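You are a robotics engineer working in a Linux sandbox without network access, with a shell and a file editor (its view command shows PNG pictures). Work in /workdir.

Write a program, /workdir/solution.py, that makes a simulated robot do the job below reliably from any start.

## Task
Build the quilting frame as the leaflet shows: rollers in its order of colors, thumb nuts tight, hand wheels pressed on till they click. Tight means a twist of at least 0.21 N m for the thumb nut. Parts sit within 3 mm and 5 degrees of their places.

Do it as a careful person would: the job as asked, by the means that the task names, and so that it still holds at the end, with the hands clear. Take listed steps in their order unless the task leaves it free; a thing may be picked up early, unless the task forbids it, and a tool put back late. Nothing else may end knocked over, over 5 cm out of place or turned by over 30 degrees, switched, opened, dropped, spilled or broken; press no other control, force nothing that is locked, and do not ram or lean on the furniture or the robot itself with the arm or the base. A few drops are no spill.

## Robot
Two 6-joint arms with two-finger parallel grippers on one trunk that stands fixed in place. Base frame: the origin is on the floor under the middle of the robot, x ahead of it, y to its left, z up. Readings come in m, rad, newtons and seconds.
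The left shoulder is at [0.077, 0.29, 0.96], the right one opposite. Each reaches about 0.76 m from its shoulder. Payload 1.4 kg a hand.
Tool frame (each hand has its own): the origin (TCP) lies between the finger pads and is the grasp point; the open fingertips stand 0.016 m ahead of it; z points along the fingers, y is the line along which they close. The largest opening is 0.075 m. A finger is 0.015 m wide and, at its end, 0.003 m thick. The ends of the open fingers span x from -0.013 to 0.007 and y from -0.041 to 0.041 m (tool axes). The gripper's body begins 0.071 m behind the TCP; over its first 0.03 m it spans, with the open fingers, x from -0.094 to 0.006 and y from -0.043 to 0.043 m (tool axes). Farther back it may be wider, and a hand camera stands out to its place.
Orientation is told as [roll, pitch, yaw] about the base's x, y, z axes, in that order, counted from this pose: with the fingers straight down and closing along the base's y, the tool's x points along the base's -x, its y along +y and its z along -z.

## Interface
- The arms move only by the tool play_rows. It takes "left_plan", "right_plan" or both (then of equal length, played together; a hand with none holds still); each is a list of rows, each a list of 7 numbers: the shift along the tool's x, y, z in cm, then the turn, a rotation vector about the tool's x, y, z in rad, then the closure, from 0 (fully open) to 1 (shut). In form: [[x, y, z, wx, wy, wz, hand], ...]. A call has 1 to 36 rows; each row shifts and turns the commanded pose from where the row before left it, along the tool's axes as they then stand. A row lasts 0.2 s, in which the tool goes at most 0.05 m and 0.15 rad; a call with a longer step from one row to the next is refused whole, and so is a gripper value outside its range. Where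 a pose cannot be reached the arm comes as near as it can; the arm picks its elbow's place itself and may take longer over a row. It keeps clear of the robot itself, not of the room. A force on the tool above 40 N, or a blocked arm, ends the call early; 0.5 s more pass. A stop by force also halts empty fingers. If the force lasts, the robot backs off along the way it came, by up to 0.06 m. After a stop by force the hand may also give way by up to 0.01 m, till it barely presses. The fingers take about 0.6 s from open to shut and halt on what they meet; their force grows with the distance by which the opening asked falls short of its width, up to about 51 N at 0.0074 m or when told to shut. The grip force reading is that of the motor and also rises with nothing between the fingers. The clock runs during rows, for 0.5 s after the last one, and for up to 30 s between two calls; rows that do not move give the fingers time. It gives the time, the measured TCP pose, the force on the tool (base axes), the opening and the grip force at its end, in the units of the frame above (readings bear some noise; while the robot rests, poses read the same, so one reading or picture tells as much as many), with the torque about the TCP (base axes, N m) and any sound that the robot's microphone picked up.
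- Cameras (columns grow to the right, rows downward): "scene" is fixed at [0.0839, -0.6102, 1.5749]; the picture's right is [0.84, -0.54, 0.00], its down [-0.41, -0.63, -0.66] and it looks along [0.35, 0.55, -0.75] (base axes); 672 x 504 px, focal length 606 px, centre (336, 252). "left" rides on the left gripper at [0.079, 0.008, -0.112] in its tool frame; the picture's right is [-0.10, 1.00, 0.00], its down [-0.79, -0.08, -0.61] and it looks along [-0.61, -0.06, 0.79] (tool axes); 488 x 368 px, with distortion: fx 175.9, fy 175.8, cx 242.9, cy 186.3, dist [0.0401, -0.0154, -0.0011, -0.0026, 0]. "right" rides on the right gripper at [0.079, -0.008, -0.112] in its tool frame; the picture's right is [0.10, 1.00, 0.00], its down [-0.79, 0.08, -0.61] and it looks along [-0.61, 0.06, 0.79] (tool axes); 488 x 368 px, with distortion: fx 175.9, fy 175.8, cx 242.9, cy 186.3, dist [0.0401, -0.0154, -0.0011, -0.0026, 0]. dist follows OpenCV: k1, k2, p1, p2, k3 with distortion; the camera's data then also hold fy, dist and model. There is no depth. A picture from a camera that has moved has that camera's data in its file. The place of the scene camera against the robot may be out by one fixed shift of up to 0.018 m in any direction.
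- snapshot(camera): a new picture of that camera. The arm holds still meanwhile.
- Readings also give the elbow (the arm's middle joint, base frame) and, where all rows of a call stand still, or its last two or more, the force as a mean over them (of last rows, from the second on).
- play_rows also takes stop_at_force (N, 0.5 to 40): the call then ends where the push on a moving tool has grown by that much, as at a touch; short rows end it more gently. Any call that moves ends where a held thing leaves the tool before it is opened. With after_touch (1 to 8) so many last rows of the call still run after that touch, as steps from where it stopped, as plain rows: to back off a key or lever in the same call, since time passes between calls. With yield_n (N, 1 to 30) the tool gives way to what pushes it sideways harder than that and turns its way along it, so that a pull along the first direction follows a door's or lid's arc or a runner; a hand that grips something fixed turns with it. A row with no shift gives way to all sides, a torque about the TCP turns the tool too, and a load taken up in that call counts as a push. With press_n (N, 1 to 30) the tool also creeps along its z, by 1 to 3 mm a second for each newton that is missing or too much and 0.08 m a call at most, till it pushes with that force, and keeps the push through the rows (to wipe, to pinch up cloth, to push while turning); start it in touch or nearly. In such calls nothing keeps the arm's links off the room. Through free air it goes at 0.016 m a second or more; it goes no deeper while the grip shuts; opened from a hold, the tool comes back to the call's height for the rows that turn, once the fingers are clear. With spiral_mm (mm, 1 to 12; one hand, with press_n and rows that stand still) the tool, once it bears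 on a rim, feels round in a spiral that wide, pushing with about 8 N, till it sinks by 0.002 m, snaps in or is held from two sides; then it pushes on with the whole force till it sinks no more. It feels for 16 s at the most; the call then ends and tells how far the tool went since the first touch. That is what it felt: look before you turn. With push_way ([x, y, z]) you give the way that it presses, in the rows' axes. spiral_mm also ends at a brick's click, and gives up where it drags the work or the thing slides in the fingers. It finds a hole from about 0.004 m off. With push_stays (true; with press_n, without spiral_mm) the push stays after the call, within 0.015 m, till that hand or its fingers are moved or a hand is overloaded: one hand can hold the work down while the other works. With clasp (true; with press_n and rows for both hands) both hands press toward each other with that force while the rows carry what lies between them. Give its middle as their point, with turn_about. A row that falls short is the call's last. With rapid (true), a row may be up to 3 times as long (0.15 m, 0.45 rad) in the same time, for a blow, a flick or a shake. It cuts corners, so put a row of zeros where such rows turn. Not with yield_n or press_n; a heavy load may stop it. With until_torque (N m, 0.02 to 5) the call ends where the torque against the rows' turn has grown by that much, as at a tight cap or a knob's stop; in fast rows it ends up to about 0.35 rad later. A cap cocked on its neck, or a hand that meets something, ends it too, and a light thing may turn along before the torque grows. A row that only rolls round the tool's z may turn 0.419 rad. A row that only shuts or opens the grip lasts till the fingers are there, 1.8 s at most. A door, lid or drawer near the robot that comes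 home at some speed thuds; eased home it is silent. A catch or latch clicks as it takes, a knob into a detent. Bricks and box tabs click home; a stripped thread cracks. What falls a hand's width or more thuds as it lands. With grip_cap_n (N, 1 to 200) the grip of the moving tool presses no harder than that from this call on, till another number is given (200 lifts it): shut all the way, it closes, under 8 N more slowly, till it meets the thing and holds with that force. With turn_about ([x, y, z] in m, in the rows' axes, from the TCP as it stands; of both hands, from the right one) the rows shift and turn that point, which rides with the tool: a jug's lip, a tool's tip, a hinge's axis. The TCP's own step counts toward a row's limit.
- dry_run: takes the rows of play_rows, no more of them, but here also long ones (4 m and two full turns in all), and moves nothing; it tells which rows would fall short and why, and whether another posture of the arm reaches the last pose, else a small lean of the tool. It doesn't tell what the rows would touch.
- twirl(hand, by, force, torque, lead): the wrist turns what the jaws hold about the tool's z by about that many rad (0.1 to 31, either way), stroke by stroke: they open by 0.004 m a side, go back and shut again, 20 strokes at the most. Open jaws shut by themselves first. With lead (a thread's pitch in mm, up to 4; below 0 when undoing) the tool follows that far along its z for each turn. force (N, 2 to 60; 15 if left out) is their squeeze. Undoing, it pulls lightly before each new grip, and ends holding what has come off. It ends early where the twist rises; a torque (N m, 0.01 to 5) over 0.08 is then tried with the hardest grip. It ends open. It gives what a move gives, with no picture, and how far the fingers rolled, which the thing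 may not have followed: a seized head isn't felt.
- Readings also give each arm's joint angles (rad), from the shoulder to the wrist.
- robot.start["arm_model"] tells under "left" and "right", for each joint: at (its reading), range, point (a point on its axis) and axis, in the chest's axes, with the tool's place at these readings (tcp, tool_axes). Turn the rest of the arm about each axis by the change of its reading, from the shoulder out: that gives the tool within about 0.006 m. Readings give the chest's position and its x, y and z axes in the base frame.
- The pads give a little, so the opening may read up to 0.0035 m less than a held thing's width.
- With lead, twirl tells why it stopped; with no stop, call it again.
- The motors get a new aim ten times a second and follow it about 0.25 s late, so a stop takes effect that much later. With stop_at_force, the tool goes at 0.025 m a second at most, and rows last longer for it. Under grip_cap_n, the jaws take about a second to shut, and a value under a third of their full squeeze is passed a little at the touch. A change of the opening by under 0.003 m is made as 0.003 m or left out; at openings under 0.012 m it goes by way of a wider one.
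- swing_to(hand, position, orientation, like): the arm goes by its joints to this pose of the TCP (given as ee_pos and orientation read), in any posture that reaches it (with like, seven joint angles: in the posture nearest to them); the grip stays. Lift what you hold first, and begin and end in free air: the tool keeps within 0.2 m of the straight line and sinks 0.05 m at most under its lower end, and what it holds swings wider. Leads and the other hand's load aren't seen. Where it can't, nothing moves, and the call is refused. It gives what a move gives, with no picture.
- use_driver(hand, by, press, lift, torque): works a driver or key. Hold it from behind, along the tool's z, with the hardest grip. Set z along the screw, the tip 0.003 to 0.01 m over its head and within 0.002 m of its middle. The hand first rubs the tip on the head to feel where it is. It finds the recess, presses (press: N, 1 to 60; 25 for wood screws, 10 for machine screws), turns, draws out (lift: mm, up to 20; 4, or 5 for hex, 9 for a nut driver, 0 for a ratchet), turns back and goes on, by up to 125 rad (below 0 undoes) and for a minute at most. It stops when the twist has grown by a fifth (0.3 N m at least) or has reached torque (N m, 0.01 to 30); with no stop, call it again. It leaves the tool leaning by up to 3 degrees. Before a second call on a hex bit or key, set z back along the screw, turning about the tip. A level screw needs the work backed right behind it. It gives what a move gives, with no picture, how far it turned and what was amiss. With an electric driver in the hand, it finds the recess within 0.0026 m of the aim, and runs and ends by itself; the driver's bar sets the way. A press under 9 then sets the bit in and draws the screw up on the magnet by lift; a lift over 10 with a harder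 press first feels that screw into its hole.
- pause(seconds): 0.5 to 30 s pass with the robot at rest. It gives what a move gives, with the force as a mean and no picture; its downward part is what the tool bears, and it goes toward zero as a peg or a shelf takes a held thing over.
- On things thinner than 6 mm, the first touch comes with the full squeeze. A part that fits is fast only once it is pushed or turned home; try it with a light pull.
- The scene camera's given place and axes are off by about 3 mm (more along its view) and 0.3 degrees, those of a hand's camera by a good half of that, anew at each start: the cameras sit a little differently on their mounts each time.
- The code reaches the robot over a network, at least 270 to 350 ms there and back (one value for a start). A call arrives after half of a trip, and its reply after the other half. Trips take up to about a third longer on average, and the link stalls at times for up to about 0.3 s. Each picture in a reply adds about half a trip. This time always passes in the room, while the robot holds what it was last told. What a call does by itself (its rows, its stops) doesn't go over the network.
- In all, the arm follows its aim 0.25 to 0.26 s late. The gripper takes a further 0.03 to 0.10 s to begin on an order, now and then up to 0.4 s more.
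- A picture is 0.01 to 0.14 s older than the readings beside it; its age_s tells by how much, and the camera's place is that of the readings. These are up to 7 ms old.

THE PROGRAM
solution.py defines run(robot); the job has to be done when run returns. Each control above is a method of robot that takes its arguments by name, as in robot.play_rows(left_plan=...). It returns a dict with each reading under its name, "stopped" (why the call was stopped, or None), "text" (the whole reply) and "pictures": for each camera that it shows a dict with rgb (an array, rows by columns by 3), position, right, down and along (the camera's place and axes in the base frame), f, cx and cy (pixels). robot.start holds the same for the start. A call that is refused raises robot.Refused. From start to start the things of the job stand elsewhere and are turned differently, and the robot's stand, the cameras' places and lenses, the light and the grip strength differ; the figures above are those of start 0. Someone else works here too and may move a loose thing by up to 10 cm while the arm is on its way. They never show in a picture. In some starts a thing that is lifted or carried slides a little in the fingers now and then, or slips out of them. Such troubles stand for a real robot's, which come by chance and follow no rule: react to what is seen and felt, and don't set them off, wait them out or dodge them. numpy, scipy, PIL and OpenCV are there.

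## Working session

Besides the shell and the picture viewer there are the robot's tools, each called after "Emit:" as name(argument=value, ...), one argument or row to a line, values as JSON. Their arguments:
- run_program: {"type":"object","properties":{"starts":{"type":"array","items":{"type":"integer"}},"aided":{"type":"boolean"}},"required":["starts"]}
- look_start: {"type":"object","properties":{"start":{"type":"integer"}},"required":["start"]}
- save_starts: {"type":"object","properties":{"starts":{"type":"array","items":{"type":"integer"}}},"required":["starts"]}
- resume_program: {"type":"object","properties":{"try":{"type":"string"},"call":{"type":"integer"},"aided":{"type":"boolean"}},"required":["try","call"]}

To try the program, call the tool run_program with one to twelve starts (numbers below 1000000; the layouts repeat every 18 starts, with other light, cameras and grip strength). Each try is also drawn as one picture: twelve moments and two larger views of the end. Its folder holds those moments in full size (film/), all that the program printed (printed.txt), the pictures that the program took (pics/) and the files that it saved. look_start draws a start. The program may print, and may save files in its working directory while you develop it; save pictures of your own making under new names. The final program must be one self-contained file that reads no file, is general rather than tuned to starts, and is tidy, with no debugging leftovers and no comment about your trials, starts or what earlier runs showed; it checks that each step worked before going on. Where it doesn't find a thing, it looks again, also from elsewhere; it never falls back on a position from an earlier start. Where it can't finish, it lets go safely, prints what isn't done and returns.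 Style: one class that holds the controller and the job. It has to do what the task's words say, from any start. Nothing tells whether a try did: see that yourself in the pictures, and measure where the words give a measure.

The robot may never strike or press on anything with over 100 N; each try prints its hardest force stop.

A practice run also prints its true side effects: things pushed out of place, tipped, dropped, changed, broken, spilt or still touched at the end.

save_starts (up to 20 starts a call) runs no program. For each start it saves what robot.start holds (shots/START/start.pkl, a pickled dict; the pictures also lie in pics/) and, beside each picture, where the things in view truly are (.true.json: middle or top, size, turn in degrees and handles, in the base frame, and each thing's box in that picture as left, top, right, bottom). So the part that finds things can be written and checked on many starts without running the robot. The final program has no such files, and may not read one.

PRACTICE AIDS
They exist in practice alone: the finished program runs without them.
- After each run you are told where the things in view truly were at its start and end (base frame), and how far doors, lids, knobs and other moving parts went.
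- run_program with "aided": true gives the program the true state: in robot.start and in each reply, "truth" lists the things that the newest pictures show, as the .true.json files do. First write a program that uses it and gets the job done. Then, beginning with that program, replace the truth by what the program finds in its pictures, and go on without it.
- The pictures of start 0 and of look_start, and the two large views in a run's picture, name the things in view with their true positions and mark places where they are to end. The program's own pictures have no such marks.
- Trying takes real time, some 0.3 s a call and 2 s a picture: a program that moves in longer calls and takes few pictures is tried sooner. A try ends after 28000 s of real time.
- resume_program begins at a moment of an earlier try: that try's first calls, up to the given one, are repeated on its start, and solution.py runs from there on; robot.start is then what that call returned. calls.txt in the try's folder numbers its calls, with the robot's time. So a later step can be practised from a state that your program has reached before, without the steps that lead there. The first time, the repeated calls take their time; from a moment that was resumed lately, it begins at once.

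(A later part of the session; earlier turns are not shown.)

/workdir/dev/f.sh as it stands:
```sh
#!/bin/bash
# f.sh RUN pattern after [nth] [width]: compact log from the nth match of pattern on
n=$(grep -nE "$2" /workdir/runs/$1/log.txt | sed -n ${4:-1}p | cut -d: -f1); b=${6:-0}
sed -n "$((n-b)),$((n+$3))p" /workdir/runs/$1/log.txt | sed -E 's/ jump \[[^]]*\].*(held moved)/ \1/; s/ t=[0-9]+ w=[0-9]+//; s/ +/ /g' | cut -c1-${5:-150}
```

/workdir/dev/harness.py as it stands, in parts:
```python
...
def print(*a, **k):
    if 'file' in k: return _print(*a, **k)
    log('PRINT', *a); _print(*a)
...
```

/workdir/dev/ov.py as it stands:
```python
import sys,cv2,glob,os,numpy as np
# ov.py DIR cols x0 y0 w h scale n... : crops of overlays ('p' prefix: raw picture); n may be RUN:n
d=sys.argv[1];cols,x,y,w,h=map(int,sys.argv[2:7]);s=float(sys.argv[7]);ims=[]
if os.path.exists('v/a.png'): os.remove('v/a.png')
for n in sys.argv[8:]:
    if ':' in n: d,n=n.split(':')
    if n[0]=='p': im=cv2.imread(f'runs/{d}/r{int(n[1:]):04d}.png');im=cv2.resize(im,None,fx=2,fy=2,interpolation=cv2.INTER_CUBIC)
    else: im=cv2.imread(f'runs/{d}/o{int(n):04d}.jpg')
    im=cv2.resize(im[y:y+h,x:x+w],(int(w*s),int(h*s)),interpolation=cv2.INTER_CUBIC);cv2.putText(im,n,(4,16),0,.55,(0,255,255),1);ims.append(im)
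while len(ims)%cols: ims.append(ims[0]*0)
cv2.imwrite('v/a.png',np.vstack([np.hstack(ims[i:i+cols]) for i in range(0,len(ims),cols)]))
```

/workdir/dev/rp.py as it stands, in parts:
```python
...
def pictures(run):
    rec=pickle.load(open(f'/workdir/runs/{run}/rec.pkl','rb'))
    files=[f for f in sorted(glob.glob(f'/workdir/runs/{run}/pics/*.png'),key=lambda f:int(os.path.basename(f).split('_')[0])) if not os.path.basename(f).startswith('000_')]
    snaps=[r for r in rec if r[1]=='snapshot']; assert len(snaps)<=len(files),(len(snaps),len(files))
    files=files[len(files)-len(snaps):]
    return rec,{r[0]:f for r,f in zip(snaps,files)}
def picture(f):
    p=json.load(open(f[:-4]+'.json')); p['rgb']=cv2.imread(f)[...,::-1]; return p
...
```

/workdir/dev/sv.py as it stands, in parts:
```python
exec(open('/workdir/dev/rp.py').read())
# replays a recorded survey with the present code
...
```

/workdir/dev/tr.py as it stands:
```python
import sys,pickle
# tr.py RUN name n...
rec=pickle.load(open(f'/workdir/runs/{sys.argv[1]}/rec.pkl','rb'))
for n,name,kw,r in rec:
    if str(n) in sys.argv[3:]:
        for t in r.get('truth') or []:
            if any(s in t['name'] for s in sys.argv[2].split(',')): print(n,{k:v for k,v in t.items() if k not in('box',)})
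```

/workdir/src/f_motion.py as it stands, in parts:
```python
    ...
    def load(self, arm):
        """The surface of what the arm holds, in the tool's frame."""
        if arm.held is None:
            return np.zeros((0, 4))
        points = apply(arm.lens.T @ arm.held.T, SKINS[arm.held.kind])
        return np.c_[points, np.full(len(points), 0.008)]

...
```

```bash
cd /workdir && n=$(grep -n "PUT wheel" runs/029_start82/log.txt | head -1 | cut -d: -f1); tail -n +$((n-8)) runs/029_start82/log.txt | grep -E "PRINT|DRAG|SLIDE|FIND|!!|SEATED|TAKE|SETDOWN|FEEL|press|PUT" | sed -E 's/ t=[0-9]+ w=[0-9]+//; s/ +/ /g' | cut -c1-170 | head -90
```

```text
[976] PUT wheel [ 0.058 -0.111 0.067]
[976] TAKE wheel [0.724 0.328 0.74 ] left merit 0.85 [-7.778 0. 19.263] w 31 tilt 45
[987] SETDOWN [ 0.444 -0.188 0.74 ] [0. 0. 1.] [0. 0. 1.]
[996] TAKE wheel [ 0.445 -0.19 0.74 ] right merit 0.86 [-3.762 0. 20.429] w 31 tilt 20
PRINT Mishap: the wheel is no longer in its place.
[1012] FIND wheel (array([ 0.395, -0.269, 0.762]), array([-0.031, 0.022, -0.999])) ['0.85/1.17', '0.76/1.08', '0.66/0.96', '0.49/0.78']
[1012] PUT wheel [ 0.058 -0.111 0.067]
[1012] TAKE wheel [0.522 0.344 0.74 ] left merit 0.84 [-7.778 0. 19.263] w 31 tilt 45
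[1023] SETDOWN [ 0.444 -0.188 0.74 ] [0. 0. 1.] [0. 0. 1.]
PRINT Mishap: an arm did not get through: left hand out of reach, approached as far as the arm can.
[1024] SETDOWN [0.405 0.173 0.743] [-0.321 0.117 0.94 ] [0. 0. 1.]
[1032] PUT wheel [ 0.058 -0.111 0.067]
[1032] TAKE wheel [0.406 0.173 0.74 ] right merit 0.75 [-5.5 0. 20.356] w 31 tilt 30
[1064] press 8 out -1.2 [2.0, -5.6, -0.6] [5.5, 8.4, -3.0] [-0.3 1.2 -0.2 -0. -0.2 0.1] [ 0.1 1. -0.7 -0.2 -0.4 -0.3]
[1065] press 15 out -3.1 [4.3, -10.1, -3.4] [-4.9, 14.4, 1.0] [-0.7 3.1 -0.8 -0. -0.1 -0.1] [-1.1 -0.8 -0.8 -0.2 0.1 -0.5]
[1066] press 21 out -4.3 [-3.0, -12.4, 2.1] [6.5, 17.0, -3.1] [-0.9 4.4 -1.2 -0. -0.1 0.1] [-2.1 -2.6 -0.4 -0.2 0.1 -0.7]
[1067] press 27 out -5.4 [2.6, -17.0, -4.3] [6.5, 21.5, -1.5] [-1. 5.5 -0.1 -0. -0.2 0.2] [-2.7 -4.3 -0.5 -0.3 0. -0.7]
[1068] press 32 out -6.9 [-0.3, -21.3, -0.3] [-1.4, 26.3, 0.3] [-1.4 7. -0.7 -0. -0.2 0.3] [-2.7 -5.6 0. -0.1 0. -1. ]
[1069] press 36 out -7.9 [-5.2, -21.6, 2.6] [-6.6, 28.1, 2.5] [-1.6 8. -0.7 0. -0.3 0.4] [-2.9 -6.3 -0.7 -0.1 0.1 -1.1]
[1070] press 40 out -9.0 [-1.2, -25.4, 0.5] [-5.4, 30.1, 2.1] [-2. 9.1 -0.7 0. -0.3 0.5] [-4. -7.6 -0.9 -0.1 0.2 -1.2]
 !! 1071 play_rows None {'heard': 'snap'}
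[1071] press 43 out -10.2 [-3.8, -27.0, 1.4] [4.6, 31.8, -2.0] [-2.3 10.3 -0.7 0.1 -0.4 0.6] [-4.3 -8.3 -0.5 -0.1 0.2 -1.2]
[1077] SEATED wheel out 0.0 match 0.33 shown 40
[1077] PUT wheel [ 0. -0.111 0.067]
[1077] TAKE wheel [0.434 0.371 0.74 ] left merit 0.84 [-7.778 0. 19.263] w 31 tilt 45
[1088] SETDOWN [ 0.444 -0.188 0.74 ] [0. 0. 1.] [0. 0. 1.]
PRINT Mishap: an arm did not get through: left hand out of reach, approached as far as the arm can.
[1090] SETDOWN [0.405 0.173 0.743] [-0.337 0.059 0.94 ] [0. 0. 1.]
[1098] PUT wheel [ 0. -0.111 0.067]
[1098] TAKE wheel [0.404 0.175 0.74 ] right merit 0.75 [-5.5 0. 20.356] w 31 tilt 30
[1130] press 8 out -0.3 [-3.3, -6.8, 1.1] [2.6, 9.8, 1.8] [-0.2 0.3 1.1 0.1 -0.5 0.4] [-0.1 0.7 1.1 -0.3 0.1 -0.2]
[1131] press 15 out -2.0 [2.3, -11.5, -1.0] [2.7, 14.6, 0.8] [-1.1 2. 0.9 0.2 -0.3 0.5] [-0.7 -1. 1.1 -0.3 -0.2 -0.3]
[1132] press 21 out -3.1 [-2.8, -15.1, 3.4] [-4.1, 19.2, 3.4] [-1. 3.1 0.7 0.2 -0.5 0.7] [-0.5 -2. 1.5 -0.3 -0.2 -0.4]
[1133] press 27 out -4.4 [-0.8, -18.8, 0.7] [-3.0, 23.0, 2.9] [-1.7 4.4 1. 0.1 -0.6 0.7] [-1.1 -3.3 1.5 -0.3 -0.2 -0.6]
 !! 1134 play_rows None {'heard': 'snap'}
[1134] press 32 out -5.5 [-6.0, -19.7, 2.5] [-3.0, 25.8, 2.5] [-1.8 5.5 1.2 0.1 -0.8 0.8] [-1.5 -4.1 1.4 -0.4 -0.2 -0.7]
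[1140] SEATED wheel out -0.1 match 0.26 shown 39
[1140] PUT wheel [-0.058 -0.111 0.067]
[1140] TAKE wheel [ 0.395 -0.269 0.762] right merit 0.99 [-8.426 0. -0.847] w 31 tilt 49
[1151] SETDOWN [ 0.398 -0.247 0.756] [-0.985 -0.174 0. ] [-0.985 -0.174 0. ]
[1159] TAKE wheel [ 0.399 -0.24 0.756] right merit 0.59 [-7.778 0. 19.263] w 31 tilt 45
PRINT The wheel catches on its way in.
[1192] FEEL [ -48.601 -123.707 62.1 ] [[0.006, -0.0003, -0.0018]]
PRINT The wheel catches on its way in.
[1205] FEEL [ -52.896 -124.053 70.064] [[0.0021, 0.0002, 0.0073]]
PRINT The wheel catches on its way in.
[1220] FEEL [ -47.218 -123.908 69.741] [[0.006, -0.0003, 0.0059]]
PRINT The wheel catches on its way in.
[1235] FEEL [ -47.091 -124.07 64.97 ] [[0.0069, -0.0005, 0.0038]]
PRINT Mishap: the wheel does not go in.
[1241] SETDOWN [ 0.493 -0.249 0.743] [-0.342 -0. 0.94 ] [0. 0. 1.]
[1249] PUT wheel [-0.058 -0.111 0.067]
[1249] TAKE wheel [ 0.494 -0.246 0.74 ] right merit 0.81 [-4.649 0. 20.459] w 31 tilt 25
PRINT The wheel catches on its way in.
[1278] FEEL [ -64.54 -125.442 63.635] [[-0.006, 0.0005, -0.001]]
PRINT The wheel catches on its way in.
[1291] FEEL [ -65.429 -125.353 64.24 ] [[-0.0076, 0.0005, 0.0008]]
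PRINT The wheel catches on its way in.
[1304] FEEL [ -51.267 -124.469 75.387] [[0.0061, -0.0007, 0.0098]]
PRINT The wheel catches on its way in.
[1317] FEEL [ -49.432 -124.147 74.768] [[0.0074, -0.0005, 0.008]]
PRINT Mishap: the wheel does not go in.
[1323] SETDOWN [ 0.494 -0.189 0.74 ] [0. 0. 1.] [0. 0. 1.]
[1332] PUT wheel [-0.058 -0.111 0.067]
[1332] TAKE wheel [ 0.492 -0.19 0.74 ] right merit 0.80 [-4.649 0. 20.459] w 31 tilt 25
PRINT The wheel catches on its way in.
[1361] FEEL [ -52.663 -124.995 74.116] [[0.0062, -0.0003, 0.0085]]
PRINT The wheel catches on its way in.
[1376] FEEL [ -48.697 -122.023 82.697] [[0.0036, 0.0016, 0.0126]]
[1390] press 8 out 6.5 [1.4, -19.6, 12.4] [-5.4, 15.9, 2.8] [ 3.3 -6.8 9.2 1.8 -0.2 -0.6] [-0.6 3.2 0.1 -0. 0.3 -0.3]
[1391] press 15 out 2.1 [-1.2, -14.7, 7.2] [-2.0, 20.2, 0.3] [ 0.5 -2.4 11.4 2.9 -0.2 0.3] [-1.5 2. 0.4 -0. 0.3 -0.5]
[1392] press 21 out 1.1 [1.6, -20.0, 6.9] [-3.6, 25.0, 2.3] [-0.2 -1.4 11.3 3.1 -1. 0.3] [-2.1 0.8 0.1 -0.1 0.3 -0.7]
[1393] press 27 out -0.1 [1.7, -21.5, 6.7] [1.8, 27.0, -0.5] [-0.4 -0.2 11.3 3.1 -0.9 0.6] [-2.6 -0. 0. -0.1 0.2 -0.8]
[1394] press 32 out -1.2 [1.1, -23.2, 6.9] [3.1, 28.0, -0.8] [-0.4 1. 11.4 3.2 -1.1 0.8] [-3.2 -0.9 0.3 -0.1 0.2 -1. ]
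[1395] press 36 out -2.3 [2.2, -24.8, 7.5] [-3.9, 32.0, 1.6] [-0.4 2.1 12.6 3.2 -0.7 1. ] [-3.2 -1.4 0.4 -0.1 0.2 -1. ]
[1396] press 40 out -3.1 [3.4, -26.3, 7.2] [0.2, 34.9, -1.0] [-0.9 2.9 12.2 3.4 -1.1 1.1] [-3.9 -2.1 0.3 -0.1 0.1 -1. ]
[1397] press 43 out -7.3 [-0.7, -19.8, 7.4] [-0.4, 36.0, 1.5] [-1.8 7. 14.1 3.8 -0.6 1.7] [-4. -3.4 0.3 -0.1 0.2 -1.2]
[1398] press 46 out -7.6 [1.6, -22.1, 7.5] [3.0, 35.9, 0.2] [-2.4 7.4 14.2 3.9 -0.6 1.8] [-4.3 -3.7 0.2 -0.1 0.1 -1.3]
[1399] press 49 out -8.7 [2.9, -21.6, 7.7] [-1.6, 38.3, -0.2] [-3.6 8.5 15.8 4.6 -0.5 2.1] [-4.2 -4.3 0.5 -0.1 0. -1.3]
 !! 1400 play_rows stopped in row 3 (left hand): the force on the tool passed its limit at 40 N (the readings are from after the stop); the commanded pose is now the meas
[1400] press 52 out -6.5 [-2.2, -3.5, 1.8] [0.7, 10.7, 0.6] [-2.5 6.1 20.8 5.9 -0.4 1.9] [-2.1 0. 0.5 -0.1 0.3 -0.7]
PRINT Mishap: the wheel does not click.
[1408] SETDOWN [ 0.494 -0.189 0.74 ] [0. 0. 1.] [0. 0. 1.]
[1417] PUT wheel [-0.058 -0.111 0.067]
[1417] TAKE wheel [ 0.496 -0.187 0.74 ] right merit 0.80 [-4.649 0. 20.459] w 31 tilt 25
PRINT The wheel catches on its way in.
[1449] FEEL [ -48.167 -122.15 80.344] [[0.0066, 0.0014, 0.0101]]
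PRINT The wheel catches on its way in.
 !! 1457 play_rows stopped in row 3 (right hand): it sank and bears again, or is held from two sides; the commanded pose is now the measured one {}
[1458] FEEL [ -61.865 -122.134 86.642] [[-0.0084, 0.0119, 0.0045]]
```

```bash
cd /workdir && dev/f.sh 029_start82 "987.*SETDOWN" 18 1 200; dev/f.sh 029_start82 "^\[1159.*TAKE" 34 1 200;  python3 dev/tr.py 029_start82 wheel 994 996 998 1183 | cut -c1-200
```

```text
[987] SETDOWN [ 0.444 -0.188 0.74 ] [0. 0. 1.] [0. 0. 1.]
[990] look 990 left held moved [-0.018 0.06 -0.093 0.24 -0.027 -0.076]
[990] look 990 left held moved [-0.07 -0.035 -1.521 1.203 -0.153 0.147]
[990] look 990 left held moved [-0.117 0.005 -1.362 0.622 -0.068 0.049]
[990] HELD wheel [(8.7, array([-0. , 0.1, -0.1, 0.2, -0. , -0.1])), (6.0, array([-0.1, -0. , -1.5, 1.2, -0.2, 0.1])), (5.5, array([-0.1, 0. , -1.4, 0.6, -0.1, 0. ]))]
[990] look 990 left held moved [-0.006 0.002 -0.125 0.016 -0.007 -0.049]
[991] steer l err [-1.5 1. -0.8 -0. 0.2 -0.3] F [-1.7, 3.7, 1.4] z 30.5
[992] steer l err [-0.2 -0.7 1.2 -0.4 -0.1 -0.1] F [-0.1, -1.5, 1.0] z 24.5
[993] steer l err [-1. 0.6 0.9 -0.1 0.1 -0.1] F [-4.1, 7.0, 2.4] z 19.2
[993] truth wheel belief-true [ 1.6 -4.2 -0.1] yaw -21.1 [0.441, -0.183, 0.749] 13.0 1 [0.74, 0.758]
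[994] jaws [('l', 0.0406, 0.0401, 0.1)]
[996] look 996 left jump [-0.152 0.204 -0.307 0.026 0.016 -0.016] ba3/179 or1/51 bl7/19 ch0/4 ch1/47 ra3/20 ra0/3 wh1/12 wh8/41 nu7/5 nu3/20 wa3/13
[996] TAKE wheel [ 0.445 -0.19 0.74 ] right merit 0.86 [-3.762 0. 20.429] w 31 tilt 20
[1000] look 1000 right jump [ 0.133 -0.62 -0.074 0.164 -0.207 -0.043] ba8/184 or6/19 bl6/14 ch5/60 ch4/79 ra5/52 ra5/62 cr7/50 wh7/30 st8/36 wh9/14 wh9/47 nu7/25 nu7/14 wa5/6 wa7/6
[1002] steer r err [-0.5 0.2 -0.9 0.2 0.3 -0.2] F [-2.4, -0.9, 0.4] z 38.3
[1003] look 1003 right jump [ 0.532 0.282 0.357 0.077 -0.033 0.004] ba7/183 or7/19 ch6/69 ch6/58 ra6/6 ra4/34 cr7/53 wh7/14 st8/20 wh9/12 wh0/37 nu9/23 wa9/7
PRINT Mishap: the wheel is no longer in its place.
[1004] CHECKPOINT lost1004
[1010] look 1006 right jump [-0.304 0.18 0.618 0.067 -0.15 0.087] ba9/173 or9/120 bl9/64 ch5/86 ch3/43 ra5/36 ra5/101 cr8/56 wh7/97 nu8/21 nu4/14 nu7/5 nu6/30 wa7/7 wa7/4
[1159] TAKE wheel [ 0.399 -0.24 0.756] right merit 0.59 [-7.778 0. 19.263] w 31 tilt 45
[1162] look 1162 right jump [ 0.325 -0.049 1.255 0.224 -0.046 0.051] ba9/264 or8/42 ch5/82 ra6/82 wh4/9 wh6/41 wh6/17 wh4/45 nu6/46 wa5/4
[1164] steer r err [-0.6 0.5 -0.5 0.2 -0. 0. ] F [-2.3, -1.1, 1.7] z 50.2
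[1165] look 1165 right jump [-0.258 0.683 0.325 0.176 -0.086 0.185] ba9/261 or7/23 ch6/101 ra7/41 wh6/33 wh4/24 nu1/15 wa5/15
[1166] steer r err [ 1.2 1.5 -0.3 0.2 -0.1 0.2] F [-1.2, -1.4, 3.2] z 36.7
[1167] steer r err [ 0.3 0.4 0.2 0.2 -0.2 0.1] F [-1.2, -1.7, 3.9] z 23.5
[1168] jaws [('r', 0, 0.0286, 50.6)]
[1170] look 1170 right held moved [ 0.119 -0.396 -0.496 -1.523 -0.103 0.015]
[1170] truth wheel belief-true [ 9.1 -11.8 23.2] yaw 112.9 [0.392, -0.227, 0.823] 42.0 90 [0.802, 0.844]
[1174] look 1174 left held moved [0. 0. 0. 0. 0. 0.]
[1175] steer l err [-1.2 1.4 -1.8 -0.1 0.2 -0.3] F [-1.4, 1.0, 2.5] z 79.0
[1176] look 1176 left held moved [0. 0. 0. 0. 0. 0.]
[1177] steer l err [-0.2 0.1 -1.9 -0. 0.3 0.1] F [-0.5, 1.3, -1.4] z 78.8
[1179] look 1179 right held moved [-0.026 -0.13 0.057 0.253 0.024 0.044]
[1179] look 1179 right held moved [ 0.01 -0.129 -0.077 0.346 0.025 0.034]
[1179] look 1179 right held moved [ 0.01 -0.128 -0.078 0.35 0.026 0.034]
[1179] HELD wheel [(-0.5, array([-0. , -0.1, 0.1, 0.3, 0. , 0. ])), (1.5, array([ 0. , -0.1, -0.1, 0.3, 0. , 0. ])), (1.5, array([ 0. , -0.1, -0.1, 0.3, 0. , 0. ]))]
[1179] look 1179 right held moved [-0.005 -0.06 0.044 0.324 0.024 0.037]
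[1180] steer r err [-1.3 0.1 -0.1 0.1 0.2 0.1] F [0.8, -1.2, -0.3] z 69.8
[1181] steer r err [-0.4 0.1 -0. 0. -0.1 0.1] F [-1.2, -0.9, 3.2] z 69.8
[1182] look 1182 right held moved [-0.022 -0.056 0.141 0.34 0.024 0.045]
[1183] steer r err [-1.1 0.1 0.2 -0. 0.1 0.2] F [1.4, -2.1, -4.4] z 70.2
[1184] steer r err [-0.4 -0.4 -0.5 0.1 0.1 0.2] F [-1.3, -1.6, 4.4] z 69.5
[1185] steer r err [ 0.9 -0.7 -0.3 -0.2 -0.1 -0.3] F [-0.1, -2.3, -1.7] z 69.6
[1186] steer r err [ 1.9 -2.7 -0.5 -0.5 -0. -0.8] F [-1.1, -5.8, -3.0] z 69.5
[1187] steer r err [ 1.8 -4.6 -1.5 -0.5 0.2 -1.1] F [-2.9, -11.5, 2.2] z 68.5
[1188] look 1188 right held moved [-0.003 -0.021 0.02 -0.025 -0.002 -0.004]
[1189] steer r err [ 3.9 -6.4 -0.9 -0.9 0.3 -1.9] F [-2.1, -13.8, -2.8] z 69.1
[1190] look 1190 right held moved [0. 0. 0. 0. 0. 0.]
PRINT The wheel catches on its way in.
[1192] look 1192 right held moved [0. 0. 0. 0. 0. 0.]
[1192] FEEL [ -48.601 -123.707 62.1 ] [[0.006, -0.0003, -0.0018]]
[1194] look 1194 right held moved [-0.04 -0.009 0.143 0.589 0.043 0.072]
[1194] look 1194 right held moved [-0.021 -0.11 -0.019 1.424 0.107 0.119]
[1194] look 1194 right held moved [-0.022 -0.111 -0.018 1.441 0.108 0.121]
994 {'name': 'hand wheel', 'centre': [0.431, 0.375, 0.749], 'size': [0.032, 0.032, 0.018], 'yaw': -16.0, 'tilt': 0, 'foot_top_z': [0.74, 0.758]}
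994 {'name': 'hand wheel', 'centre': [0.519, 0.349, 0.749], 'size': [0.032, 0.032, 0.018], 'yaw': 23.0, 'tilt': 0, 'foot_top_z': [0.74, 0.758]}
994 {'name': 'hand wheel', 'centre': [0.442, -0.183, 0.749], 'size': [0.032, 0.032, 0.018], 'yaw': 13.0, 'tilt': 0, 'foot_top_z': [0.74, 0.758]}
996 {'name': 'hand wheel', 'centre': [0.431, 0.375, 0.749], 'size': [0.032, 0.032, 0.018], 'yaw': -16.0, 'tilt': 0, 'foot_top_z': [0.74, 0.758]}
996 {'name': 'hand wheel', 'centre': [0.519, 0.349, 0.749], 'size': [0.032, 0.032, 0.018], 'yaw': 23.0, 'tilt': 0, 'foot_top_z': [0.74, 0.758]}
996 {'name': 'hand wheel', 'centre': [0.442, -0.183, 0.749], 'size': [0.032, 0.032, 0.018], 'yaw': 13.0, 'tilt': 0, 'foot_top_z': [0.74, 0.758]}
998 {'name': 'hand wheel', 'centre': [0.431, 0.375, 0.749], 'size': [0.032, 0.032, 0.018], 'yaw': -16.0, 'tilt': 0, 'foot_top_z': [0.74, 0.758]}
998 {'name': 'hand wheel', 'centre': [0.519, 0.349, 0.749], 'size': [0.032, 0.032, 0.018], 'yaw': 23.0, 'tilt': 0, 'foot_top_z': [0.74, 0.758]}
998 {'name': 'hand wheel', 'centre': [0.442, -0.183, 0.749], 'size': [0.032, 0.032, 0.018], 'yaw': 13.0, 'tilt': 0, 'foot_top_z': [0.74, 0.758]}
1183 {'name': 'hand wheel', 'centre': [0.538, -0.14, 0.806], 'size': [0.032, 0.032, 0.018], 'yaw': 178.0, 'tilt': 90, 'foot_top_z': [0.785, 0.827]}
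1183 {'name': 'hand wheel', 'centre': [0.596, -0.142, 0.806], 'size': [0.032, 0.032, 0.018], 'yaw': 178.0, 'tilt': 90, 'foot_top_z': [0.783, 0.828]}
1183 {'name': 'hand wheel', 'centre': [0.478, -0.156, 0.805], 'size': [0.032, 0.032, 0.018], 'yaw': -2.0, 'tilt': 90, 'foot_top_z': [0.783, 0.827]}
```

```bash
cd /workdir && python3 dev/ov.py 029_start82 4 250 200 480 400 0.8 1000 1003 1162 1165 1170 1182 1270 1356 && dev/f.sh 029_start82 "^\[1249.*TAKE" 24 1 170; python3 dev/tr.py 029_start82 wheel 1000 1002 1003 1004 1159 1162 1168 1170 1249 1258 1260 1270| grep -v "0.806\|0.3[47]., 0.749" | cut -c1-200
```

```text
1000 {'name': 'hand wheel', 'centre': [0.442, -0.183, 0.749], 'size': [0.032, 0.032, 0.018], 'yaw': 13.0, 'tilt': 0, 'foot_top_z': [0.74, 0.758]}
1002 {'name': 'hand wheel', 'centre': [0.393, -0.264, 0.749], 'size': [0.032, 0.032, 0.018], 'yaw': 14.0, 'tilt': 0, 'foot_top_z': [0.74, 0.758]}
1003 {'name': 'hand wheel', 'centre': [0.393, -0.264, 0.749], 'size': [0.032, 0.032, 0.018], 'yaw': 14.0, 'tilt': 0, 'foot_top_z': [0.74, 0.758]}
1004 {'name': 'hand wheel', 'centre': [0.393, -0.264, 0.749], 'size': [0.032, 0.032, 0.018], 'yaw': 14.0, 'tilt': 0, 'foot_top_z': [0.74, 0.758]}
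1159 {'name': 'hand wheel', 'centre': [0.392, -0.227, 0.755], 'size': [0.032, 0.032, 0.018], 'yaw': 43.0, 'tilt': 90, 'foot_top_z': [0.734, 0.776]}
1162 {'name': 'hand wheel', 'centre': [0.392, -0.227, 0.755], 'size': [0.032, 0.032, 0.018], 'yaw': 43.0, 'tilt': 90, 'foot_top_z': [0.734, 0.776]}
1168 {'name': 'hand wheel', 'centre': [0.393, -0.227, 0.755], 'size': [0.032, 0.032, 0.018], 'yaw': 42.0, 'tilt': 90, 'foot_top_z': [0.734, 0.776]}
1170 {'name': 'hand wheel', 'centre': [0.392, -0.227, 0.823], 'size': [0.032, 0.032, 0.018], 'yaw': 42.0, 'tilt': 90, 'foot_top_z': [0.802, 0.844]}
1249 {'name': 'hand wheel', 'centre': [0.498, -0.238, 0.749], 'size': [0.032, 0.032, 0.018], 'yaw': -23.0, 'tilt': 180, 'foot_top_z': [0.74, 0.758]}
1258 {'name': 'hand wheel', 'centre': [0.498, -0.238, 0.814], 'size': [0.032, 0.032, 0.018], 'yaw': -21.0, 'tilt': 180, 'foot_top_z': [0.805, 0.823]}
1260 {'name': 'hand wheel', 'centre': [0.482, -0.169, 0.798], 'size': [0.032, 0.032, 0.018], 'yaw': 179.0, 'tilt': 90, 'foot_top_z': [0.778, 0.818]}
1270 {'name': 'hand wheel', 'centre': [0.48, -0.153, 0.8], 'size': [0.032, 0.032, 0.018], 'yaw': 175.0, 'tilt': 89, 'foot_top_z': [0.78, 0.821]}[ WARN:0@0.053] global loadsave.cpp:275 findDecoder imread_('runs/029_start82/o1356.jpg'): can't open/read file: check file path/integrity
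Traceback (most recent call last):
  File "/workdir/dev/ov.py", line 9, in <module>
    im=cv2.resize(im[y:y+h,x:x+w],(int(w*s),int(h*s)),interpolation=cv2.INTER_CUBIC);cv2.putText(im,n,(4,16),0,.55,(0,255,255),1);ims.append(im)
                  ~~^^^^^^^^^^^^^
TypeError: 'NoneType' object is not subscriptable
```

View /workdir/v/a.png

```text
The path /workdir/v/a.png does not exist. Please provide a valid path.
```

```bash
cd /workdir && dev/f.sh 029_start82 "^\[1249.*TAKE" 9 1 170; python3 dev/ov.py 029_start82 4 250 200 480 400 0.8 1000 1003 1162 1165 1170 1182 1251 1254
```

```text
[1249] TAKE wheel [ 0.494 -0.246 0.74 ] right merit 0.81 [-4.649 0. 20.459] w 31 tilt 25
[1251] look 1251 right jump [-1.58 -0.208 -0.076 0.016 0.069 0.135] ba6/148 or6/23 bl9/45 ch2/31 ch6/107 ra7/78 ra7/63 wh8/17 wh7/44 wh7/31 nu9/13 nu6/48 wa8/4 wa6/16
[1253] steer r err [-0. 0.5 -0.8 0.1 -0. 0. ] F [0.0, 0.4, 2.1] z 38.5
[1254] look 1254 right jump [-0.441 -0.487 0.565 0.057 -0.077 0.027] ba4/109 or8/24 bl9/29 ch6/111 ra6/55 ra9/8 wh6/38 wh4/7 nu10/18 nu7/17 wa8/4 wa8/11
[1255] steer r err [-0.3 0.3 -1.2 0.1 0.1 0. ] F [-1.2, 1.0, 2.3] z 28.7
[1256] steer r err [-0.6 0.2 -1.1 0.1 0.1 0. ] F [-0.2, 0.8, 2.7] z 19.4
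[1257] jaws [('r', 0, 0.0294, 50.7)]
[1259] look 1259 right held moved [ 0.412 -0.292 -0.18 -0.551 -0.11 -0.164]
[1259] truth wheel belief-true [-5.1 -8.4 0.5] yaw 9.0 [0.498, -0.238, 0.814] -21.0 180 [0.805, 0.823]
[1262] look 1262 left held moved [0. 0. 0. 0. 0. 0.]
```

View /workdir/v/a.png

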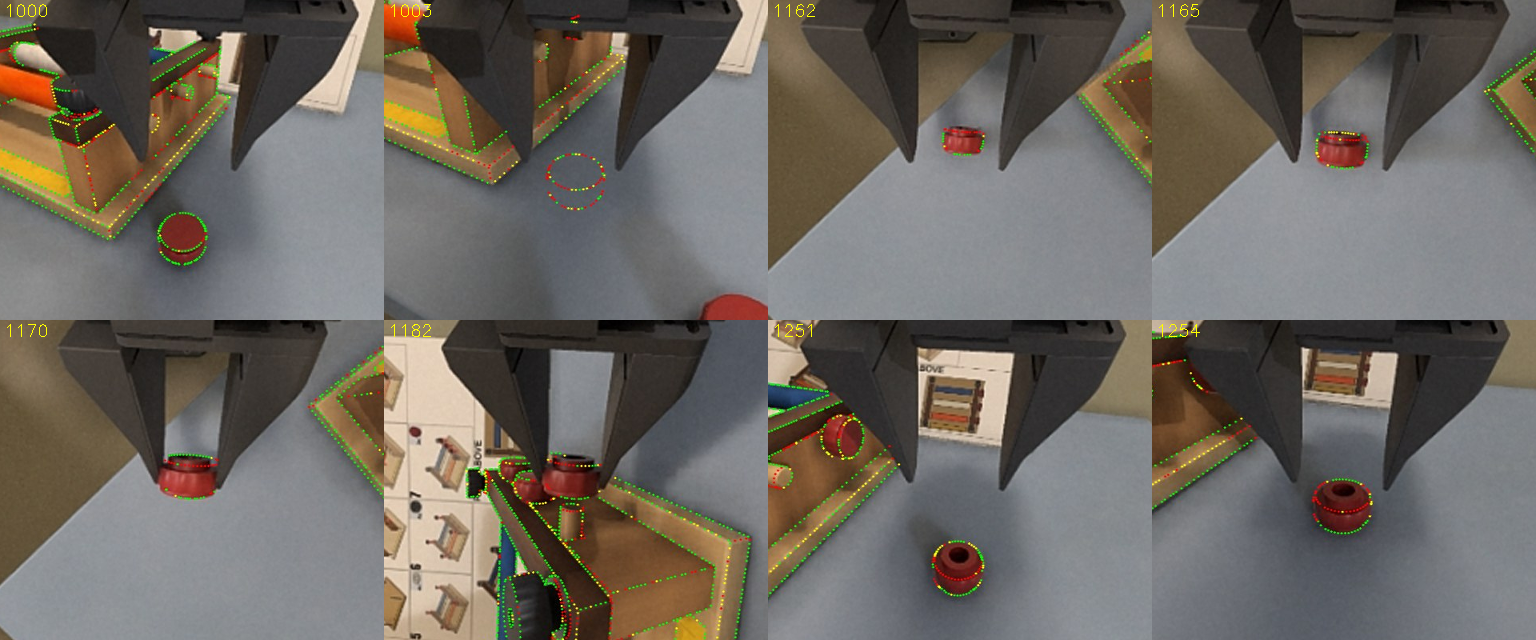

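```bash
cd /workdir && ls runs/029_start82/pics | head -5; ls runs/029_start82/pics | wc -l; ls runs/029_start82/pics | grep -E "^(1169|117|118|125)" | head -30; cat dev/rp.py | head -40; cat dev/off.py
```

```text
000_left.json
000_left.png
000_right.json
000_right.png
000_scene.json
800
1172_right.json
1172_right.png
1176_left.json
1176_left.png
1178_left.json
1178_left.png
1181_right.json
1181_right.png
1184_right.json
1184_right.png
1252_right.json
1252_right.png
1254_right.json
1254_right.png
1256_right.json
1256_right.png
1258_right.json
1258_right.png
125_left.json
125_left.png
exec(open('/workdir/dev/off.py').read())
def pictures(run):
    rec=pickle.load(open(f'/workdir/runs/{run}/rec.pkl','rb'))
    files=[f for f in sorted(glob.glob(f'/workdir/runs/{run}/pics/*.png'),key=lambda f:int(os.path.basename(f).split('_')[0])) if not os.path.basename(f).startswith('000_')]
    snaps=[r for r in rec if r[1]=='snapshot']; assert len(snaps)<=len(files),(len(snaps),len(files))
    files=files[len(files)-len(snaps):]
    return rec,{r[0]:f for r,f in zip(snaps,files)}
def picture(f):
    p=json.load(open(f[:-4]+'.json')); p['rgb']=cv2.imread(f)[...,::-1]; return p
class Done(Exception): pass
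class Replay:
    """Gives the recorded replies; an extra snapshot that the record lacks raises Skip."""
    def __init__(s,run,n,last=10**9): s.all,s.pics=pictures(run); s.by={r[0]:r for r in s.all}; s.n=n; s.truth=None; s.rec=[]; s.last=last; s.Refused=Done
    def next(s,name):
        s.n+=1
        if s.n>s.last or s.n not in s.by: raise Done()
        n,nm,kw,r=s.by[s.n]; assert nm==name,(s.n,nm,name)
        if r.get('truth'): s.truth=r['truth']
        return kw,dict(r)
    def snapshot(s,camera):
        kw,r=s.next('snapshot'); assert kw['camera']==camera; r['pictures']={camera:picture(s.pics[s.n])}; return r
    def play_rows(s,**k): return s.next('play_rows')[1]
import os,sys,glob
os.chdir('/workdir/v')
src=''.join(open(f).read() for f in sorted(glob.glob('/workdir/src/[a-y]_*.py')))+open('/workdir/dev/harness.py').read()
exec(compile(src,'all','exec'))
os.chdir('/workdir')
def load(ck):
    n,st=pickle.load(open(ck,'rb'));b=Dev.__new__(Dev);vars(b).update(st);b.robot=Bag(n=n,truth=None);upgrade(b);return b
```

```bash
cd /workdir && cat > dev/q20.py <<'E'
exec(open('/workdir/dev/rp.py').read())
# wheel profile: overlay candidate rims on zoomed pictures; pose from the picture alone
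rec,pics=pictures('029_start82')
prof=[(0,0.0115),(0.005,0.0115),(0.005,0.0155),(0.015,0.0155),(0.018,0.0143)]
ims=[]
for n,(cx,cy) in [(1170,(242,146)),(1182,(242,146)),(1254,(240,150)),(1259,(242,146)),(1000,(240,117)),(1168+0,(242,146))]:
    if n not in pics: continue
    p=picture(pics[n]); im=p['rgb'][::-1,::-1,::-1]
    red=(im[...,2].astype(int)>im[...,1]*1.7+5); red[:, :190]=0; red[:,300:]=0; red[:150]=0; red[300:]=0
    k,lab,st,ce=cv2.connectedComponentsWithStats(red.astype(np.uint8)); i=1+st[1:,4].argmax(); cx,cy=ce[i].round().astype(int)
    c=cv2.resize(np.clip(255*(im[cy-30:cy+30,cx-30:cx+30]/255.)**0.6,0,255).astype(np.uint8),None,fx=6,fy=6,interpolation=cv2.INTER_CUBIC); cv2.putText(c,str(n),(4,16),0,.55,(0,255,255),1); ims.append(c)
cv2.imwrite('v/a.png',np.hstack(ims))
E
python3 dev/q20.py
```

```text
(no output)
```

View /workdir/v/a.png

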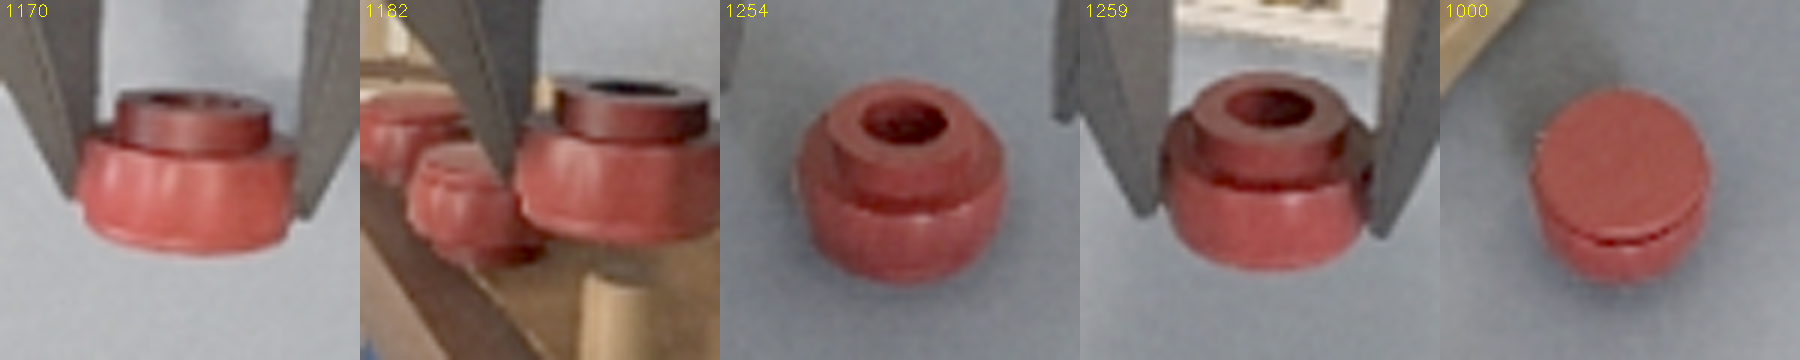

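```bash
cd /workdir && python3 - <<'E'
import pickle,numpy as np
np.set_printoptions(precision=3,suppress=True,linewidth=200)
rec=pickle.load(open('runs/029_start82/rec.pkl','rb'))
for n,name,kw,r in rec:
    if n in (987,988,989,1024,1089,1090) and name=='play_rows':
        print(n,{k:len(v) for k,v in kw.items() if 'plan' in k}, 'L',r['left_ee_pos'],r['left_orientation'],'R',r['right_ee_pos'],r['right_orientation'], 'cmd',r['plant']['left'][0],'act',r['plant']['left'][1]); print('   ',[ (k,v) for k,v in r.items() if 'reach' in k])
E
grep -nE "PRINT|DRAG|SLIDE|FIND|!!|SEATED|TAKE|SETDOWN|FEEL|lost" runs/029_start83/log.txt | sed -E 's/ t=[0-9]+ w=[0-9]+//; s/ +/ /g' | cut -c1-150 | awk 'NR<3 || NR>22' | head -50
```

```text
988 {'left_plan': 36} L [0.4219, -0.1897, 0.8622] [-0.038, -0.822, -0.365] R [0.2793, -0.2982, 0.9848] [-0.028, -0.325, 0.017] cmd [-1.017  1.038 -0.43  -1.355  0.439  0.484] act [-1.018  0.945 -0.498 -1.174  0.427  0.472]
    []
989 {'left_plan': 5} L [0.4236, -0.1932, 0.8091] [-0.056, -0.84, -0.351] R [0.2793, -0.2982, 0.9848] [-0.028, -0.326, 0.017] cmd [-1.017  1.038 -0.43  -1.355  0.439  0.484] act [-1.019  1.021 -0.412 -1.357  0.43   0.472]
    []
1024 {'left_plan': 36} L [0.427, -0.193, 0.907] [-0.091, -0.818, -0.147] R [0.282, -0.2973, 0.986] [-0.028, -0.339, 0.04] cmd [-1.029  1.018 -0.826 -0.856  0.528  0.657] act [-1.029  1.018 -0.826 -0.856  0.528  0.657]
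    [('left hand out of reach, approached as far as the arm can', 'row 32 (row 32: the arm would meet the other arm; short by 0.004 m and 0.0 rad)')]
1089 {'left_plan': 36} L [0.4244, -0.1982, 0.9048] [-0.094, -0.833, -0.15] R [0.281, -0.2982, 0.985] [-0.021, -0.338, 0.021] cmd [-1.042  1.117 -0.588 -1.185  0.558  0.67 ] act [-1.04   1.021 -0.814 -0.882  0.539  0.655]
    []
1090 {'left_plan': 7} L [0.4218, -0.1934, 0.8773] [-0.061, -0.819, -0.168] R [0.281, -0.2982, 0.985] [-0.021, -0.338, 0.021] cmd [-1.042  1.026 -0.726 -0.946  0.547  0.66 ] act [-1.042  1.026 -0.726 -0.946  0.547  0.66 ]
    [('left hand out of reach, approached as far as the arm can', 'row 2 (row 2: the arm would meet the other arm; short by 0.025 m and 0.0 rad)')]
141:[43] lost ['leaflet', 'washer']
144:[43] TAKE cheek [ 0.272 -0.528 0.74 ] right merit 0.78 [-0. 0. 40.] w 20 tilt 0
471:[348] SEATED rail out 0.0 match 0.43 shown 104
475:[348] TAKE washer [ 0.647 -0.016 0.755] right merit 1.00 [-8.596 0. 17.647] w 22 tilt 50
477:PRINT Mishap: the washer is no longer in its place.
478:[351] CHECKPOINT lost351
496:[384] FIND washer lost ['0.32/0.42', '0.09/0.19', '0.00/0.10', '0.00/0.10']
498:[384] CHECKPOINT lost384
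516:[417] FIND washer lost ['0.33/0.43', '0.33/0.35', '0.09/0.19', '0.00/0.10']
518:[417] CHECKPOINT lost417
536:[450] FIND washer lost ['0.33/0.43', '0.33/0.35', '0.10/0.20', '0.00/0.10']
539:[450] TAKE washer [ 0.687 -0.052 0.755] right merit 0.98 [-8.596 0. 17.647] w 22 tilt 50
541:PRINT Mishap: the washer is no longer in its place.
542:[452] CHECKPOINT lost452
560:[485] FIND washer lost ['0.32/0.42', '0.07/0.17', '0.00/0.10', '0.00/0.10']
562:[485] CHECKPOINT lost485
580:[518] FIND washer lost ['0.33/0.43', '0.07/0.17', '0.00/0.10', '0.00/0.10']
582:[518] CHECKPOINT lost518
600:[551] FIND washer lost ['0.33/0.43', '0.05/0.15', '0.00/0.10', '0.00/0.10']
602:[551] CHECKPOINT lost551
620:[584] FIND washer lost ['0.33/0.43', '0.10/0.20', '0.00/0.10', '0.00/0.10']
623:PRINT Mishap: no washer is to be found.
624:[584] CHECKPOINT lost584
642:[617] FIND washer lost ['0.33/0.43', '0.09/0.19', '0.00/0.10', '0.00/0.10']
644:[617] CHECKPOINT lost617
662:[650] FIND washer lost ['0.33/0.43', '0.03/0.13', '0.00/0.10', '0.00/0.10']
664:[650] CHECKPOINT lost650
682:[683] FIND washer lost ['0.33/0.43', '0.04/0.14', '0.00/0.10', '0.00/0.10']
684:[683] CHECKPOINT lost683
702:[716] FIND washer lost ['0.34/0.44', '0.02/0.12', '0.00/0.10', '0.00/0.10']
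705:PRINT Mishap: no washer is to be found.
706:[716] CHECKPOINT lost716
724:[749] FIND washer lost ['0.34/0.44', '0.07/0.17', '0.00/0.10', '0.00/0.10']
726:[749] CHECKPOINT lost749
744:[782] FIND washer lost ['0.33/0.43', '0.06/0.16', '0.00/0.10', '0.00/0.10']
746:[782] CHECKPOINT lost782
764:[815] FIND washer lost ['0.34/0.44', '0.04/0.14', '0.00/0.10', '0.00/0.10']
766:[815] CHECKPOINT lost815
785:[850] FIND washer lost ['0.33/0.43', '0.05/0.15', '0.00/0.10', '0.00/0.10']
788:PRINT Mishap: no washer is to be found.
789:[850] CHECKPOINT lost850
807:[883] FIND washer lost ['0.34/0.44', '0.05/0.15', '0.00/0.10', '0.00/0.10']
809:[883] CHECKPOINT lost883
827:[916] FIND washer lost ['0.33/0.43', '0.02/0.12', '0.00/0.10', '0.00/0.10']
829:[916] CHECKPOINT lost916
847:[949] FIND washer lost ['0.32/0.42', '0.03/0.13', '0.00/0.10', '0.00/0.10']
849:[949] CHECKPOINT lost949
867:[982] FIND washer lost ['0.34/0.44', '0.04/0.14', '0.00/0.10', '0.00/0.10']
870:PRINT Mishap: no washer is to be found.
871:[982] CHECKPOINT lost982
```

```bash
cd /workdir && grep -E "look|TAKE|SLIDE|SETDOWN" runs/029_start83/log.txt | awk '{n=$1; gsub(/[^0-9]/,"",n); if (n+0>=43 && n+0<=352) print}' | sed -E 's/ t=[0-9]+ w=[0-9]+//; s/ jump \[[^]]*\]//; s/held moved.*//; s/ (ba|or|bl|ch|ra|cr|wh|nu|le)[0-9]+\/[0-9]+//g; s/ +/ /g' | grep -E "TAKE|SLIDE|SETD|st[0-9]" | cut -c1-90 | awk 'NR%2==0 || /TAKE|SLIDE|SETD/' | head -70; grep -iE "side effect|pushed|moved|tipped" runs/029_start83/printed.txt | head
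```

```text
[43] look 8 right st7/37 wa6/9
[43] look 24 right st7/73 wa6/11 wa6/9 wa6/8
[43] look 31 scene st8/187 wa9/35 wa9/33 wa9/28
[43] look 43 scene st8/187 wa9/35 wa10/33 wa9/28
[43] look 12 right st7/74 wa8/12 wa5/7 wa6/3
[43] look 26 right st6/18 wa4/6 wa7/6
[43] look 30 right st8/132 wa6/16 wa5/14 wa6/14
[43] look 1 scene st8/187 wa9/35 wa9/33 wa9/28
[43] look 22 right st7/48 wa6/8 wa7/7 wa7/7
[43] look 40 right st8/172 wa7/21 wa6/17 wa5/14
[43] look 15 scene st8/187 wa9/35 wa10/33 wa9/28
[43] look 12 right st7/76 wa8/12 wa5/8 wa6/3
[43] look 10 right st6/13 wa6/4
[43] look 42 right st8/144 wa7/17 wa6/15 wa5/14
[43] look 14 right st8/143 wa7/17 wa5/16 wa4/13
[43] look 8 right st7/34 wa6/8
[43] look 24 right st7/73 wa7/11 wa7/9 wa6/7
[43] look 31 scene st8/187 wa9/35 wa9/33 wa9/28
[43] look 15 scene st8/187 wa9/35 wa10/33 wa9/29
[43] look 28 right st8/82 wa6/14 wa6/10 wa5/6
[43] look 26 right st6/18 wa4/6 wa7/6
[43] look 30 right st8/132 wa6/16 wa5/14 wa6/14
[43] TAKE cheek [ 0.272 -0.528 0.74 ] right merit 0.78 [-0. 0. 40.] w 20 tilt 0
[56] look 56 scene st8/187 wa9/36 wa9/33 wa9/29 
[56] look 56 scene st8/187 wa9/36 wa9/33 wa9/29 
[56] look 55 right st8/62 wa6/19 
[59] look 59 right st8/47 wa6/15 
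[75] look 75 right st7/11
[75] TAKE cheek [ 0.2 -0.538 0.74 ] right merit 0.79 [-0. 0. 40.] w 20 tilt 0
[88] look 88 scene st8/187 wa9/35 wa9/33 wa9/29 
[88] look 88 scene st8/187 wa9/35 wa9/33 wa9/29 
[107] SLIDE (array([ 0.381, -0.395]), -48) [0.97]
[107] TAKE orange [ 0.509 -0.265 0.76 ] right merit 0.98 [-0. 0. 10.] w 25 tilt 0
[112] look 112 right st7/44 wa6/5
[120] look 120 scene st8/187 wa9/35 wa9/33 wa9/29 
[120] look 120 scene st8/187 wa9/35 wa9/33 wa9/29 
[137] TAKE white [ 0.585 -0.194 0.76 ] right merit 0.97 [-1.736 0. 9.848] w 25 tilt 14
[139] look 139 right st8/145 wa8/31 wa7/26 wa6/18
[147] look 147 right st8/144 wa8/33 wa8/26 wa7/18 
[150] look 150 scene st8/187 wa9/36 wa9/33 wa9/29 
[167] TAKE blue [ 0.547 -0.229 0.76 ] right merit 0.98 [-0. 0. 10.] w 25 tilt 10
[172] look 172 right st8/154 wa3/13 wa7/25 wa7/19
[180] look 180 scene st8/187 wa9/36 wa9/33 wa9/30 
[180] look 180 scene st8/187 wa9/36 wa9/33 wa9/30 
[207] look 207 right st0/104 wa0/4 wa3/26
[215] look 213 right st0/122 wa0/13 wa0/14
[228] look 219 right st0/29
[228] look 223 right st0/14
[228] look 227 right st0/139 wa0/16 wa0/15
[242] look 235 right st0/61 wa0/7 wa0/8
[242] look 239 right st0/34 wa0/6
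[242] look 242 scene st0/188 wa0/36 wa0/33
[256] look 251 right st0/112 wa0/14 wa0/9
[256] look 255 right st0/148 wa0/16 wa0/16
[270] look 263 right st0/58 wa0/8 wa0/6
[270] look 267 right st0/37 wa0/7
[270] look 270 scene st0/188 wa0/36 wa0/33
[285] look 280 right st0/125 wa0/19 wa0/17
[285] look 284 right st0/145 wa0/17 wa0/16
[285] SLIDE (array([ 0.381, -0.395]), -48) [-0.61]
[285] TAKE rail [ 0.09 -0.608 0.74 ] right merit 0.84 [20. 0. 19.] w 20 tilt 0
[299] look 298 right st0/28 
[299] look 298 right st0/27 
[299] look 299 scene st0/188 wa0/36 wa0/33 
[299] look 298 right st0/32 
[308] look 308 right st0/6 
[317] TAKE rail [ 0.16 -0.588 0.74 ] right merit 0.83 [20. 0. 19.] w 20 tilt 0
[330] look 330 scene st0/188 wa0/36 wa0/33 
[348] TAKE washer [ 0.647 -0.016 0.755] right merit 1.00 [-8.596 0. 17.647] w 22 tilt 50
```

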